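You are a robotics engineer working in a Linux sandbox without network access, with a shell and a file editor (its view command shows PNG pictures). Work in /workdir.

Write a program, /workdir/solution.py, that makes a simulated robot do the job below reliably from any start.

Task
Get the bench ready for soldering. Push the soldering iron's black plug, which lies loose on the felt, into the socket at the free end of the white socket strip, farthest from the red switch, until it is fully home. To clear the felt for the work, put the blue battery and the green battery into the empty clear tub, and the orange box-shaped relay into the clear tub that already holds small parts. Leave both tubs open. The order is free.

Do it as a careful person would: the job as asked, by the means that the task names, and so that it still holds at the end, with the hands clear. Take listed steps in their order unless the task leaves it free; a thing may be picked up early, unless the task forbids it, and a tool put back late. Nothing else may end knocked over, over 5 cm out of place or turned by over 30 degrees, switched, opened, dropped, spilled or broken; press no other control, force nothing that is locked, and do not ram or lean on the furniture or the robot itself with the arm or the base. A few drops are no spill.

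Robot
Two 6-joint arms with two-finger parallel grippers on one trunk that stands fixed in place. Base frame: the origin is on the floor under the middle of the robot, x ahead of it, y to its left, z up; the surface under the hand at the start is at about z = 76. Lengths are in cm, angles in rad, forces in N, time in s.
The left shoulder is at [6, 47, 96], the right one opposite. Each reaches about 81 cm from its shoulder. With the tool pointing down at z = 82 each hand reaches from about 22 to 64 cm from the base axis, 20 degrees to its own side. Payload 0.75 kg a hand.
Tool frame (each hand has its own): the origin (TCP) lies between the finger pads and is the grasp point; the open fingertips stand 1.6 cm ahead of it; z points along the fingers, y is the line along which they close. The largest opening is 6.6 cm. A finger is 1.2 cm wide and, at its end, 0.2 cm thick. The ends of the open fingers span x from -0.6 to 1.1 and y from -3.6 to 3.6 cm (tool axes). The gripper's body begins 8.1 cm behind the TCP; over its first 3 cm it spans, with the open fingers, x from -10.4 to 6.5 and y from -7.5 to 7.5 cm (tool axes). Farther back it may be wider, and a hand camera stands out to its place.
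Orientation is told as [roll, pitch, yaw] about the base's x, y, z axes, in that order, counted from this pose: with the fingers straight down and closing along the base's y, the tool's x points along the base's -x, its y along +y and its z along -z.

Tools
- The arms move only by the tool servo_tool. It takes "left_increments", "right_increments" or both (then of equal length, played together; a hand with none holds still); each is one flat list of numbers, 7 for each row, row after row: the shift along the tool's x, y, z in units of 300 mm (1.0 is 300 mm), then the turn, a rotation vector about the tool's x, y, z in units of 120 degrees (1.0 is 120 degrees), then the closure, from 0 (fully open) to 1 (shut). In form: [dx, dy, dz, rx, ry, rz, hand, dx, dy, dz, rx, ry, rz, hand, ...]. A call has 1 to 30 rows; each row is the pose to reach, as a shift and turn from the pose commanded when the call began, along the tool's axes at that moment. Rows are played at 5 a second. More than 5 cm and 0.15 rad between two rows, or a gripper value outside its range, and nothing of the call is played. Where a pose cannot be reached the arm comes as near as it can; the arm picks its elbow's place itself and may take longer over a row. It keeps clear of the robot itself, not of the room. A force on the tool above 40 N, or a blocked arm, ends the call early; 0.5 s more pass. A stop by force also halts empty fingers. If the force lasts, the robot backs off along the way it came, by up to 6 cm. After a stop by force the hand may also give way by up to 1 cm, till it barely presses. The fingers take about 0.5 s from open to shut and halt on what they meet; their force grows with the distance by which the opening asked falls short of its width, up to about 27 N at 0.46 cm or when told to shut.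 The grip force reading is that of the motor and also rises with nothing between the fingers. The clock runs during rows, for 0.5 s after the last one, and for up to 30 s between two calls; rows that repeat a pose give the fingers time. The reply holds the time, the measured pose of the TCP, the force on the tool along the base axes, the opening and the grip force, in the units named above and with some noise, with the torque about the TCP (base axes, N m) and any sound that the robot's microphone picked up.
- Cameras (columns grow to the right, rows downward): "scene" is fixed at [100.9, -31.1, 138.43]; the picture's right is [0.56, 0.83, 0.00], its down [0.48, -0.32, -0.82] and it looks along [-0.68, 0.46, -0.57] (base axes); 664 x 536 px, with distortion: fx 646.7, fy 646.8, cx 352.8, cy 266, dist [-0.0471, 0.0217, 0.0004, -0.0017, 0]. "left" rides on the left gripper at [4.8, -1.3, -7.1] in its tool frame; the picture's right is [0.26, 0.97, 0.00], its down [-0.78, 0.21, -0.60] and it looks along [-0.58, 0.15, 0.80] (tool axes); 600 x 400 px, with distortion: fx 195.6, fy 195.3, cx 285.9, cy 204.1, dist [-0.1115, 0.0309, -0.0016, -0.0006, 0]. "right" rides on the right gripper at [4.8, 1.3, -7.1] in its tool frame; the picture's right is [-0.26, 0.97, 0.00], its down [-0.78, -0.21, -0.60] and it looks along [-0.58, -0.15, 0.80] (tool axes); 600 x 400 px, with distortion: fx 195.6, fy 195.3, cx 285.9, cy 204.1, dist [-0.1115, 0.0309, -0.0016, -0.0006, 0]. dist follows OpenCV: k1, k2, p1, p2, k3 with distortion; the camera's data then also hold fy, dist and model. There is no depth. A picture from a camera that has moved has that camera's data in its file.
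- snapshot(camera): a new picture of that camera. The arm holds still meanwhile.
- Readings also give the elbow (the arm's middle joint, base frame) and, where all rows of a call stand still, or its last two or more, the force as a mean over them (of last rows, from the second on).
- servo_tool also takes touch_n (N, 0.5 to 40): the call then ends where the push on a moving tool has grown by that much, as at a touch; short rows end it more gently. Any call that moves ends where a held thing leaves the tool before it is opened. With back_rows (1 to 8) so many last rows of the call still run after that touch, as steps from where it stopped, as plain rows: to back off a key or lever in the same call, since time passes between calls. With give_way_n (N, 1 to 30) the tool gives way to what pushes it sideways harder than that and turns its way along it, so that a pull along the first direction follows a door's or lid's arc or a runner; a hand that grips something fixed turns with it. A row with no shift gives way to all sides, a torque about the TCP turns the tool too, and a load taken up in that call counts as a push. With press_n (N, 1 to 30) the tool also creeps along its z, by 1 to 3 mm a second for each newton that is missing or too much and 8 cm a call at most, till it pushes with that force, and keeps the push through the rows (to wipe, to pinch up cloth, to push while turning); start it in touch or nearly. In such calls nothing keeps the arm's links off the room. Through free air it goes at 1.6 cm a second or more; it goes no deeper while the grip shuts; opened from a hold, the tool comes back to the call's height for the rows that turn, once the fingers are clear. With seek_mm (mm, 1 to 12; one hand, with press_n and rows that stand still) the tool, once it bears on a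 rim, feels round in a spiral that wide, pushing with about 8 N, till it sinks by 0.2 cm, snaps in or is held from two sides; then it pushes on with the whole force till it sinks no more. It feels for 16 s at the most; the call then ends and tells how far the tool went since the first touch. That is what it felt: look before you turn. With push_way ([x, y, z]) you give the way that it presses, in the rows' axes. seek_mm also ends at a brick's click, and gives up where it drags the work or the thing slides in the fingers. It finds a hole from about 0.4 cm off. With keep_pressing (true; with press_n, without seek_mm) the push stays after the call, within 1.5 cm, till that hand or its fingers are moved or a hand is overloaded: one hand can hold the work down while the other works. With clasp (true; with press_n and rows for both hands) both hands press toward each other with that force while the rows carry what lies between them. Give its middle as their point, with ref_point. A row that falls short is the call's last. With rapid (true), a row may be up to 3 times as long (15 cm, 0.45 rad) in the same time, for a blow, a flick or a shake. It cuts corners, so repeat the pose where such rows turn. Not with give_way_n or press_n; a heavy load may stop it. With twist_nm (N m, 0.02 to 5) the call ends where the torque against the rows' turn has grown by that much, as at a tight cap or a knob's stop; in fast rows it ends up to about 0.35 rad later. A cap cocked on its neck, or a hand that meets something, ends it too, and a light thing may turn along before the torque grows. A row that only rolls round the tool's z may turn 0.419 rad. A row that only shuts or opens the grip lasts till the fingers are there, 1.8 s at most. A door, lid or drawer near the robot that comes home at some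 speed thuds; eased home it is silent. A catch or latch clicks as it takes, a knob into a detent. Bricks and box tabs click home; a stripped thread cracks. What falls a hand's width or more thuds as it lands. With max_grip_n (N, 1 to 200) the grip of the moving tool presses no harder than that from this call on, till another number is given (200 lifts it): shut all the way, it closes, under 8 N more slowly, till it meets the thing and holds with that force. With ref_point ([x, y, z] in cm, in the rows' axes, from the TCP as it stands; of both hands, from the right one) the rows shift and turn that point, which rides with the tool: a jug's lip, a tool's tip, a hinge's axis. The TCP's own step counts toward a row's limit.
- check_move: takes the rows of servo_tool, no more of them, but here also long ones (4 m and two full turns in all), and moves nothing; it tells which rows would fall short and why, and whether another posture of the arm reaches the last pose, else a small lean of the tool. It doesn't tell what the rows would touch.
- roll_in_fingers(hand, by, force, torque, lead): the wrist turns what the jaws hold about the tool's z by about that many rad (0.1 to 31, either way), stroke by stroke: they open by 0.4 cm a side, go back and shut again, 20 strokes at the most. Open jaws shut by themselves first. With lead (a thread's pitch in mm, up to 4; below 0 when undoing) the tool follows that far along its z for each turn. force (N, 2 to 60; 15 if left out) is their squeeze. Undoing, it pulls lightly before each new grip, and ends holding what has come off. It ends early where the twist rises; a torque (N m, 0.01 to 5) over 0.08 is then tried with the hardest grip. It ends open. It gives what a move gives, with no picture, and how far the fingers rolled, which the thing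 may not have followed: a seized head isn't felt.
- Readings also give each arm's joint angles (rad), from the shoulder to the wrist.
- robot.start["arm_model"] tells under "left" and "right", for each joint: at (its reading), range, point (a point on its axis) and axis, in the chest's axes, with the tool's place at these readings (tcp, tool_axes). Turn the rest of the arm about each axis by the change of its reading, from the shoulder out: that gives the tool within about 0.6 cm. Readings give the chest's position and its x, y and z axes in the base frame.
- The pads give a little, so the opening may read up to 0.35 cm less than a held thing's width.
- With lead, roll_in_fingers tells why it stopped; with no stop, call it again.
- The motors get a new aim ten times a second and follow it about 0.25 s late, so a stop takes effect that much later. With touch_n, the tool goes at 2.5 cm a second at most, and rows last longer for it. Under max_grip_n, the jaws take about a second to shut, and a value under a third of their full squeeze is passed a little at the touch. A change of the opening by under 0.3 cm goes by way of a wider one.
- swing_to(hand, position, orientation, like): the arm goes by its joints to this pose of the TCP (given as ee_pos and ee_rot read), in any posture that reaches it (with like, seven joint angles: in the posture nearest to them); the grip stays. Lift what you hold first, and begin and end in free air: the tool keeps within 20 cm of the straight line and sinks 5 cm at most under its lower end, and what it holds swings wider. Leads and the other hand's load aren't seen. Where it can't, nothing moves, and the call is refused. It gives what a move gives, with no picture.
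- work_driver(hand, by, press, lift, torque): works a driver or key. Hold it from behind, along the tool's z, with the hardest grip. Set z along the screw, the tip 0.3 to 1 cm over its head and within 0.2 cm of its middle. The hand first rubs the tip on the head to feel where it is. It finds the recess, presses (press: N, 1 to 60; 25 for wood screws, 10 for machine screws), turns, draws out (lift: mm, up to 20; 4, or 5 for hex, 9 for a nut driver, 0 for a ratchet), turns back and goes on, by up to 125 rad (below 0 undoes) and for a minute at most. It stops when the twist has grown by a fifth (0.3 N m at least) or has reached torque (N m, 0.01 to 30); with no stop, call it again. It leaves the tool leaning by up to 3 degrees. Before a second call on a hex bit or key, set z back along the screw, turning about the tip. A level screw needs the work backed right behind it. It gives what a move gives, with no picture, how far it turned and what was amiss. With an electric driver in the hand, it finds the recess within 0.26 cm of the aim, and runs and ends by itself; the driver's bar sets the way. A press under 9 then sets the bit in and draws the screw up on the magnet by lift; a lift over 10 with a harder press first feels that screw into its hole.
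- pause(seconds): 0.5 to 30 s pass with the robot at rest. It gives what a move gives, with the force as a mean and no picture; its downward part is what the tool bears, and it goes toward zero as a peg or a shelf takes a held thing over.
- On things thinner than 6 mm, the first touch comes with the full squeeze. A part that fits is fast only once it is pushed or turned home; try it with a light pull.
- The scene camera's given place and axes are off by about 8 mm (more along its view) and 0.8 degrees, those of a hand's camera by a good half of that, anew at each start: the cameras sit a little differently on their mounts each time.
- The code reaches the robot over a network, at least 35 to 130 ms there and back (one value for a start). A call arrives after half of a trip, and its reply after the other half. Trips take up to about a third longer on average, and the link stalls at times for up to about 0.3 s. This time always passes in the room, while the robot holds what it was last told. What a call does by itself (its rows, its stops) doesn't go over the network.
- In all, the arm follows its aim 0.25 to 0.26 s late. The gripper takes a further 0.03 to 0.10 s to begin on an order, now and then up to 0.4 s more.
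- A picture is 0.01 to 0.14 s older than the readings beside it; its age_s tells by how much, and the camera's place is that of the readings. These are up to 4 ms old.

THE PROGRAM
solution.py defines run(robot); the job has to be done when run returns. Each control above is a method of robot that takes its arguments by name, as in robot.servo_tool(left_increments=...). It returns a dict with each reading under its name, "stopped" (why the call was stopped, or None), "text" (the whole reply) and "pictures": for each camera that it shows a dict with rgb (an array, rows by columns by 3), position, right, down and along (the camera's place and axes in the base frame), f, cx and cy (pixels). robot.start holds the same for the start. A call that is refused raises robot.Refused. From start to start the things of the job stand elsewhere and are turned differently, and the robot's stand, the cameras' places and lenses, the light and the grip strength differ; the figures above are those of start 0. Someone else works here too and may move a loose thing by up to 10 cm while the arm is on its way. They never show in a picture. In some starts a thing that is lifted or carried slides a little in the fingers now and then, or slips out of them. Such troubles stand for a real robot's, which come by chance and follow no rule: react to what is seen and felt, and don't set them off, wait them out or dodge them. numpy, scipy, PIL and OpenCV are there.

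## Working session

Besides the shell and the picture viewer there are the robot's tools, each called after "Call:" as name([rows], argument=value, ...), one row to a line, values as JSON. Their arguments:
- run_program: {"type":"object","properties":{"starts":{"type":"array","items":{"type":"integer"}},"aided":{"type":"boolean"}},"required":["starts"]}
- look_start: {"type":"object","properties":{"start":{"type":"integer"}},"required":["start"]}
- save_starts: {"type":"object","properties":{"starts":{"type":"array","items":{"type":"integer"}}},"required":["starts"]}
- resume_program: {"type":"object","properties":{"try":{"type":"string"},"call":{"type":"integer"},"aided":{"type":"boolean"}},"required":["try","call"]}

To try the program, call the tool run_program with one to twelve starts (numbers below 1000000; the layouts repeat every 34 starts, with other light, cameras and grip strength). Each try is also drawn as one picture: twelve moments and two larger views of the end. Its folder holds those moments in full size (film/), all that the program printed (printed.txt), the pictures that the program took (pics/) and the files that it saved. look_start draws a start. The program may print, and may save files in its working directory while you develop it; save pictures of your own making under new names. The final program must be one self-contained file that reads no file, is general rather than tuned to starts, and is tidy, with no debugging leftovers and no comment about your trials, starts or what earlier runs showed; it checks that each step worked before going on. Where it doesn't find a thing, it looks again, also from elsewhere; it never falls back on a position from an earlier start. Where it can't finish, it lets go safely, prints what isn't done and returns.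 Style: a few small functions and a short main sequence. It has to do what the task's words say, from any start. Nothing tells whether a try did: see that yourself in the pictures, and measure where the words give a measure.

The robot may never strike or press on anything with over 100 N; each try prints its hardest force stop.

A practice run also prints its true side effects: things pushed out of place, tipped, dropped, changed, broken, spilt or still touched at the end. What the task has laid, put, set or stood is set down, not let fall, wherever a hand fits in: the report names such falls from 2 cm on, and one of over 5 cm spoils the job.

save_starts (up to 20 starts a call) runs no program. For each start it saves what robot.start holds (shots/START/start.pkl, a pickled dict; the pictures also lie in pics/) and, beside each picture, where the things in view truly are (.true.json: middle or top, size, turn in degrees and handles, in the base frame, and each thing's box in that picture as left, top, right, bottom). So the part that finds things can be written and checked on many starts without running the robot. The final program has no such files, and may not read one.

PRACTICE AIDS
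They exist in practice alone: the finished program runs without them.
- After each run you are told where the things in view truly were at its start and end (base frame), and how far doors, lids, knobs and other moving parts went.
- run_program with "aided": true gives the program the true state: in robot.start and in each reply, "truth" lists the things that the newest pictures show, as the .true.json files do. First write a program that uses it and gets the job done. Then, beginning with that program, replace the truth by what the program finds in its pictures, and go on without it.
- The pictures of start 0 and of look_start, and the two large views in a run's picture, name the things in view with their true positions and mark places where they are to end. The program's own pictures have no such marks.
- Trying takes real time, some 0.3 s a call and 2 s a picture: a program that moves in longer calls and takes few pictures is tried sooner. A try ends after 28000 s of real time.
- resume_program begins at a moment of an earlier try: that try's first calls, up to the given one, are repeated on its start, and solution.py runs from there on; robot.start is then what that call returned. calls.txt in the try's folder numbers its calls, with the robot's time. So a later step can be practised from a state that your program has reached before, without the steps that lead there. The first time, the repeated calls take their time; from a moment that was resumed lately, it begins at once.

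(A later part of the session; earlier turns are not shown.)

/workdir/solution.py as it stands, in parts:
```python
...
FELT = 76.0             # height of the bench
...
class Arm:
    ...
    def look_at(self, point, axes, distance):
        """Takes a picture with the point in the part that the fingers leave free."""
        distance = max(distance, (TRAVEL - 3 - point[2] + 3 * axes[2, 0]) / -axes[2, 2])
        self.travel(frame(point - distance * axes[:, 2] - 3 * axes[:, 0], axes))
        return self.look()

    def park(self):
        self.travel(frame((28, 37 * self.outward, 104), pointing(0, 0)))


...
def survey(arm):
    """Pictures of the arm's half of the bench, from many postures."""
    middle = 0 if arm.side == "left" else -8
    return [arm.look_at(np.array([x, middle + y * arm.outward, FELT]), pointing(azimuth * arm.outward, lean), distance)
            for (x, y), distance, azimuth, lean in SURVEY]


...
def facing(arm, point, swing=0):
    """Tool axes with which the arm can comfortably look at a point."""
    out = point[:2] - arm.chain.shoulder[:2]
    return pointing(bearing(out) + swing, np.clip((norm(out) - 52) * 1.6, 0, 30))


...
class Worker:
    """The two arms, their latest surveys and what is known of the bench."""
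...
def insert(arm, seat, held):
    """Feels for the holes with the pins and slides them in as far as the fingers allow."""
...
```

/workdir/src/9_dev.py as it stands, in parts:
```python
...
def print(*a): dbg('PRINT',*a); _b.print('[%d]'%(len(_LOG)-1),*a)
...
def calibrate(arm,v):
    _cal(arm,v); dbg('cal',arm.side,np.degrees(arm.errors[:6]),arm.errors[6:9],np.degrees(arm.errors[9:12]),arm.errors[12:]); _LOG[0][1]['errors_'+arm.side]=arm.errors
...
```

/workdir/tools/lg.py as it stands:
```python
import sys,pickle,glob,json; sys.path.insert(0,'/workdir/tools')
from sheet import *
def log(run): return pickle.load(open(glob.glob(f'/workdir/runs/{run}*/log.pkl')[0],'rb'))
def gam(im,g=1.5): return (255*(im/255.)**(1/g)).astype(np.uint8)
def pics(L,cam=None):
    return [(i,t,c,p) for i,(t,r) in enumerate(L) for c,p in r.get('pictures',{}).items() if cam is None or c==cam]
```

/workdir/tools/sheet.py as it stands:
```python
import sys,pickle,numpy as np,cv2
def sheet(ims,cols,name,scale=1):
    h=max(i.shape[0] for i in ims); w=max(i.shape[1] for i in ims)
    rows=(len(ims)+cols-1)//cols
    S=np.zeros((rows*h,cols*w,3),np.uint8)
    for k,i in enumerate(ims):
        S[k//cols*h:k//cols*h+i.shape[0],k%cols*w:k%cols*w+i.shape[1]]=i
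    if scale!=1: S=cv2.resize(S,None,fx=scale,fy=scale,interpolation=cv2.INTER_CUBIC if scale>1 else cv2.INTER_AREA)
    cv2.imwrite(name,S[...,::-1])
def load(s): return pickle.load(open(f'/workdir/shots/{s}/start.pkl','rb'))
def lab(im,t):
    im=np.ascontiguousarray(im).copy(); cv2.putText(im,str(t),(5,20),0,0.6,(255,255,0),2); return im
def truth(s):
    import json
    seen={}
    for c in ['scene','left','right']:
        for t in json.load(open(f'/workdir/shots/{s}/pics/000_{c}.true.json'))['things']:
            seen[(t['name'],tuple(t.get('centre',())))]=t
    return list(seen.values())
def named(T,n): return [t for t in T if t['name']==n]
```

View /workdir/view/a.png

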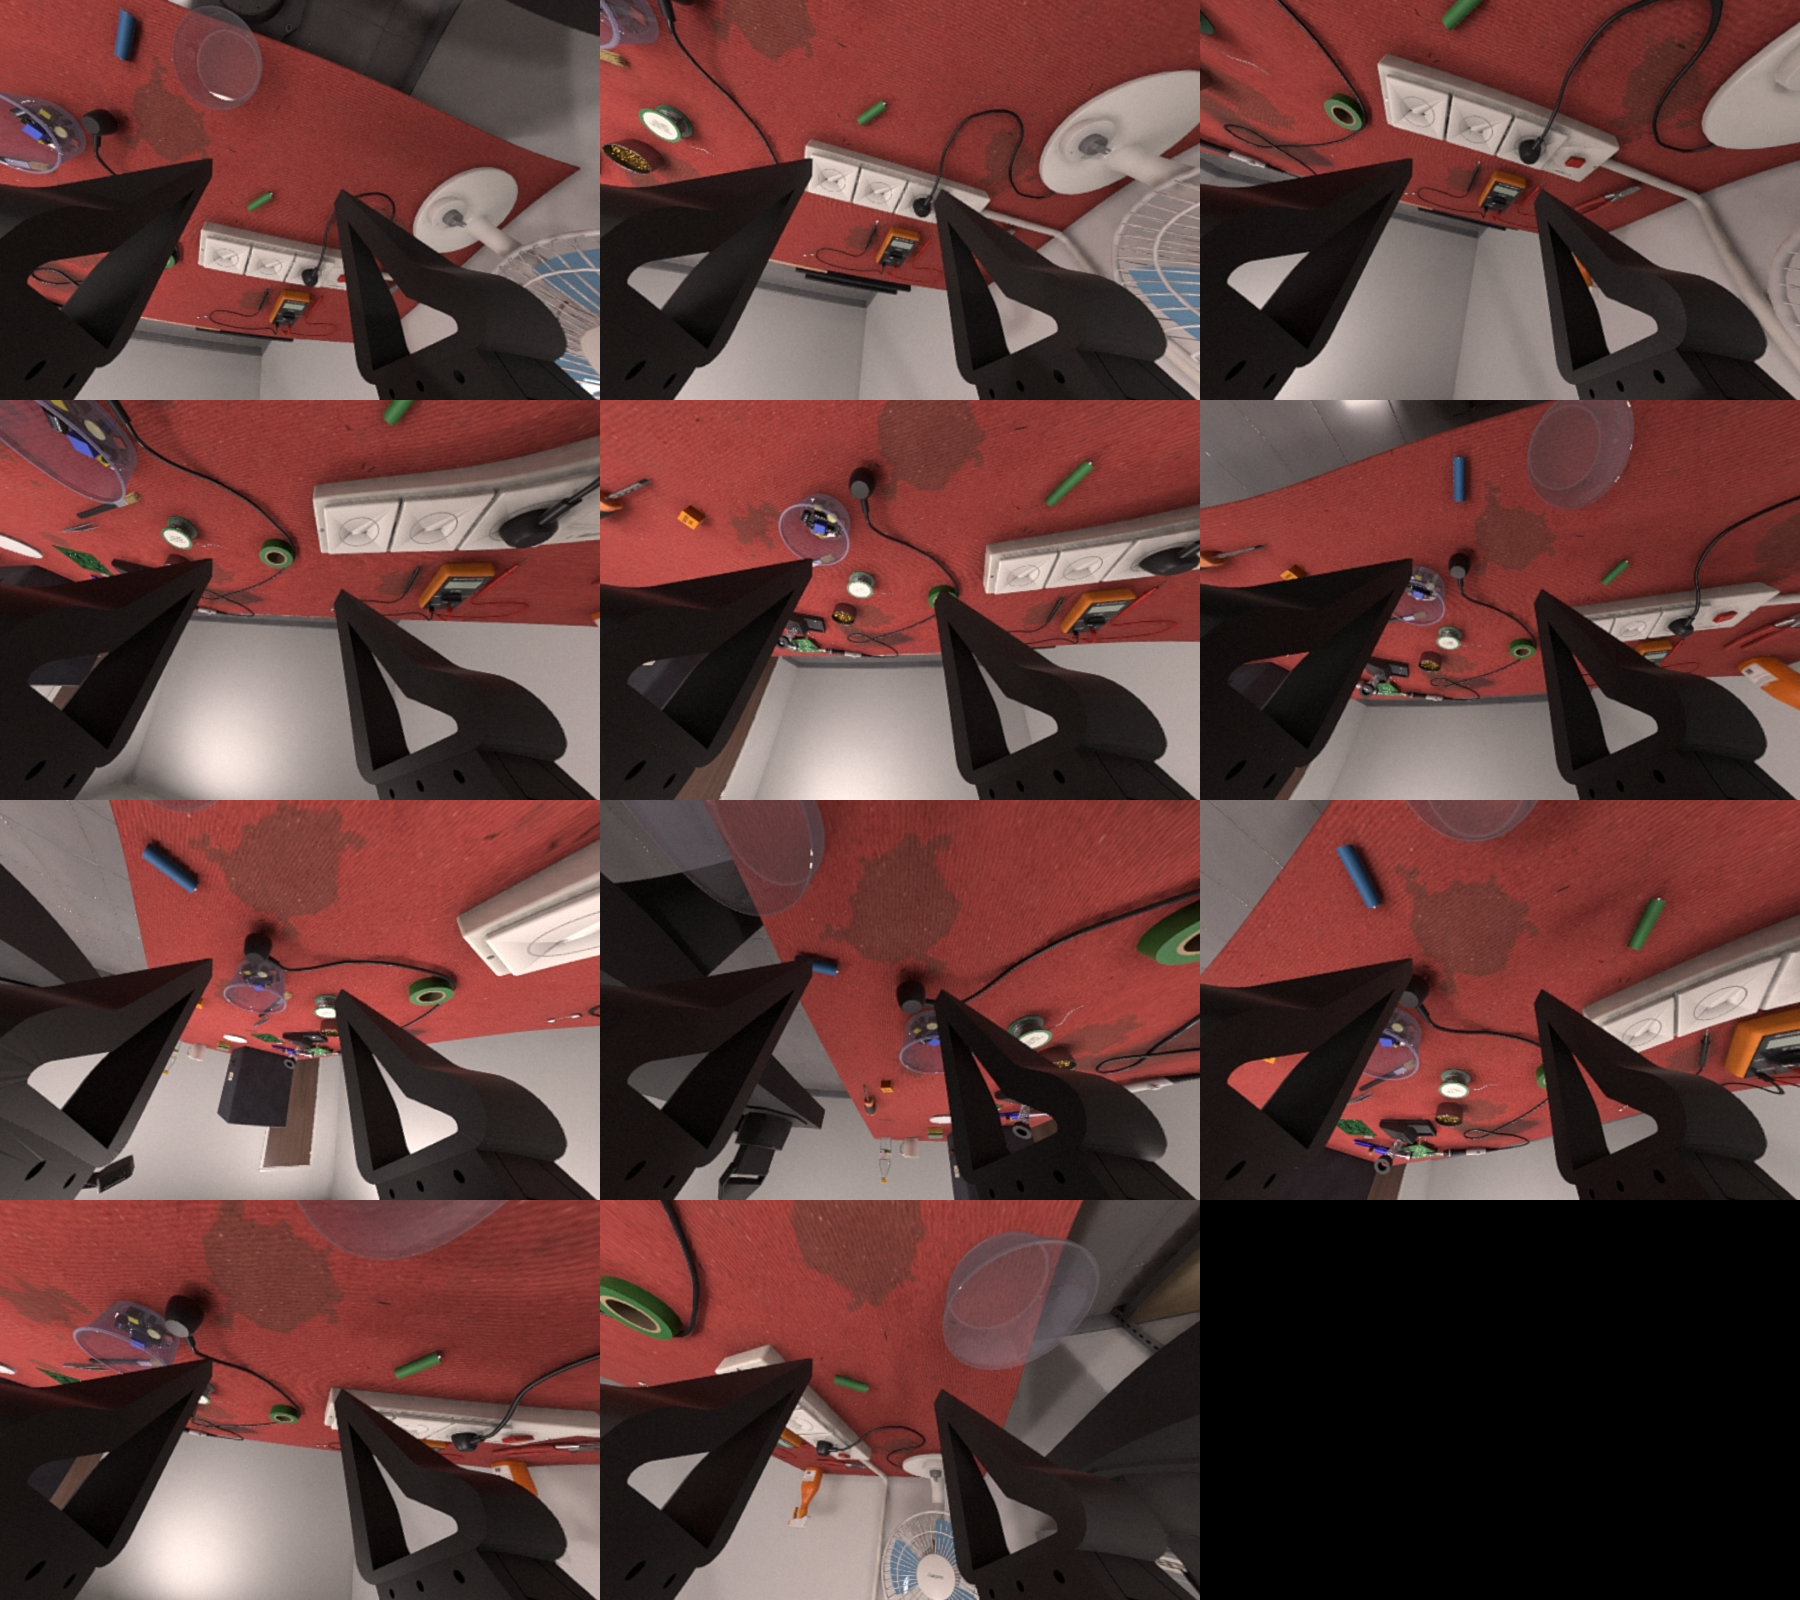

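View /workdir/view/b.png

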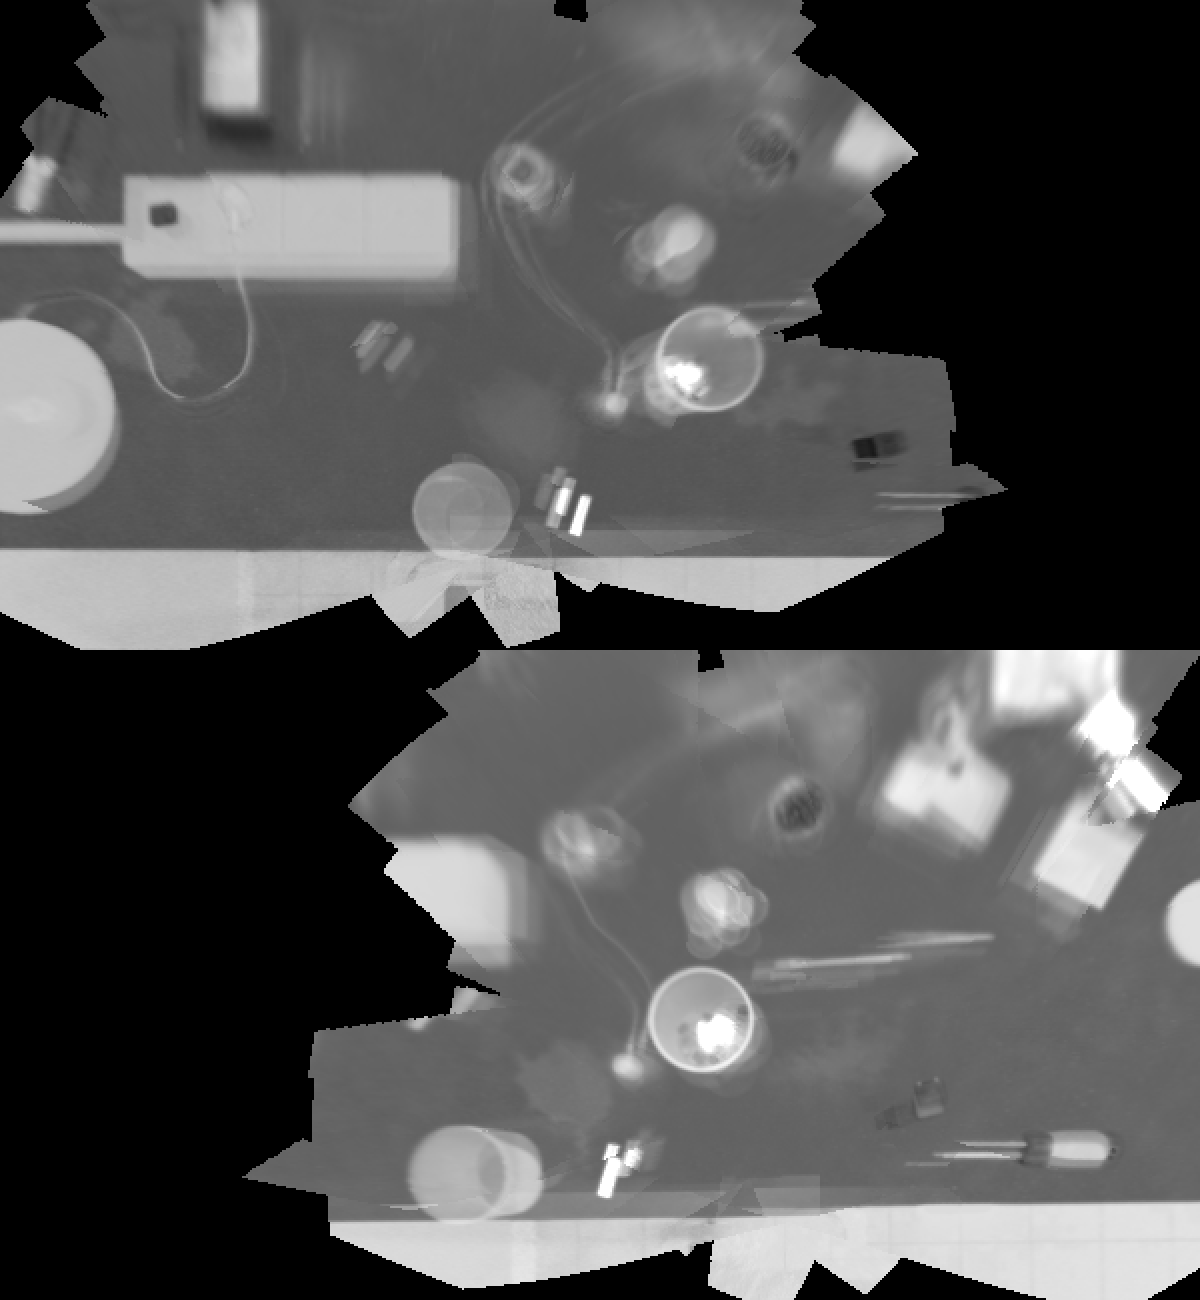

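```bash
cd /workdir && df -h . | tail -1 && cat > exp/collect.py <<'E'


def run(robot):
    w=Worker(robot); T={}
    def true(n,k=0):
        for t,r in _LOG:
            for x in r.get('truth',[]):
                key=x['name']
                if key=='penlight battery':
                    key+=str(min(range(2),key=lambda i: norm(np.subtract(T[key+str(i)],x['centre'])) if key+str(i) in T else 2.5))
                if key=='socket' and key in T and T[key][1]<x['centre'][1]: continue
                T[key]=np.array(x['centre'],float)
        return T.get(n)
    def locate(arm,p,swings=(-25,25),d=15):
        if p is None: return
        for s in swings: arm.look_at(p,facing(arm,p,s),d)
    def look_at_socket(arm,p):
        for d in (13,9):
            for s in (-15,0,20): arm.look_at(p+(0,2.5,0),facing(arm,p,s),d)
    w.right.park(); w.left.park()
    for arm in (w.left,w.right):
        V=survey(arm)
        try: calibrate(arm,V)
        except Setback as e: print('CAL FAIL',e)
        if arm is w.left:
            for n in ('penlight battery0','penlight battery1','lidded spare tub','soldering iron plug'):
                p=true(n)
                if p is not None: locate(arm,np.r_[p[:2],FELT])
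            look_at_socket(arm,true('socket'))
        else:
            for n in ('orange power relay','clear parts tub'):
                p=true(n)
                if p is not None: locate(arm,np.r_[p[:2],FELT])
        arm.park()
E
cat src/[1-8]*.py exp/collect.py src/9_dev.py > solution.py; python -c "
import sys; sys.path.insert(0,'tools')
from lg import *
print([ (t['name'],t['centre']) for t in truth(0) if 'socket' in t['name'] or 'plug' in t['name']])"
```

```text
/dev/vda        252G  2.3G   79G   3% /
[('soldering iron plug', [47.5, 0.8, 78.2]), ('socket', [65.0, 19.0, 79.6])]
```

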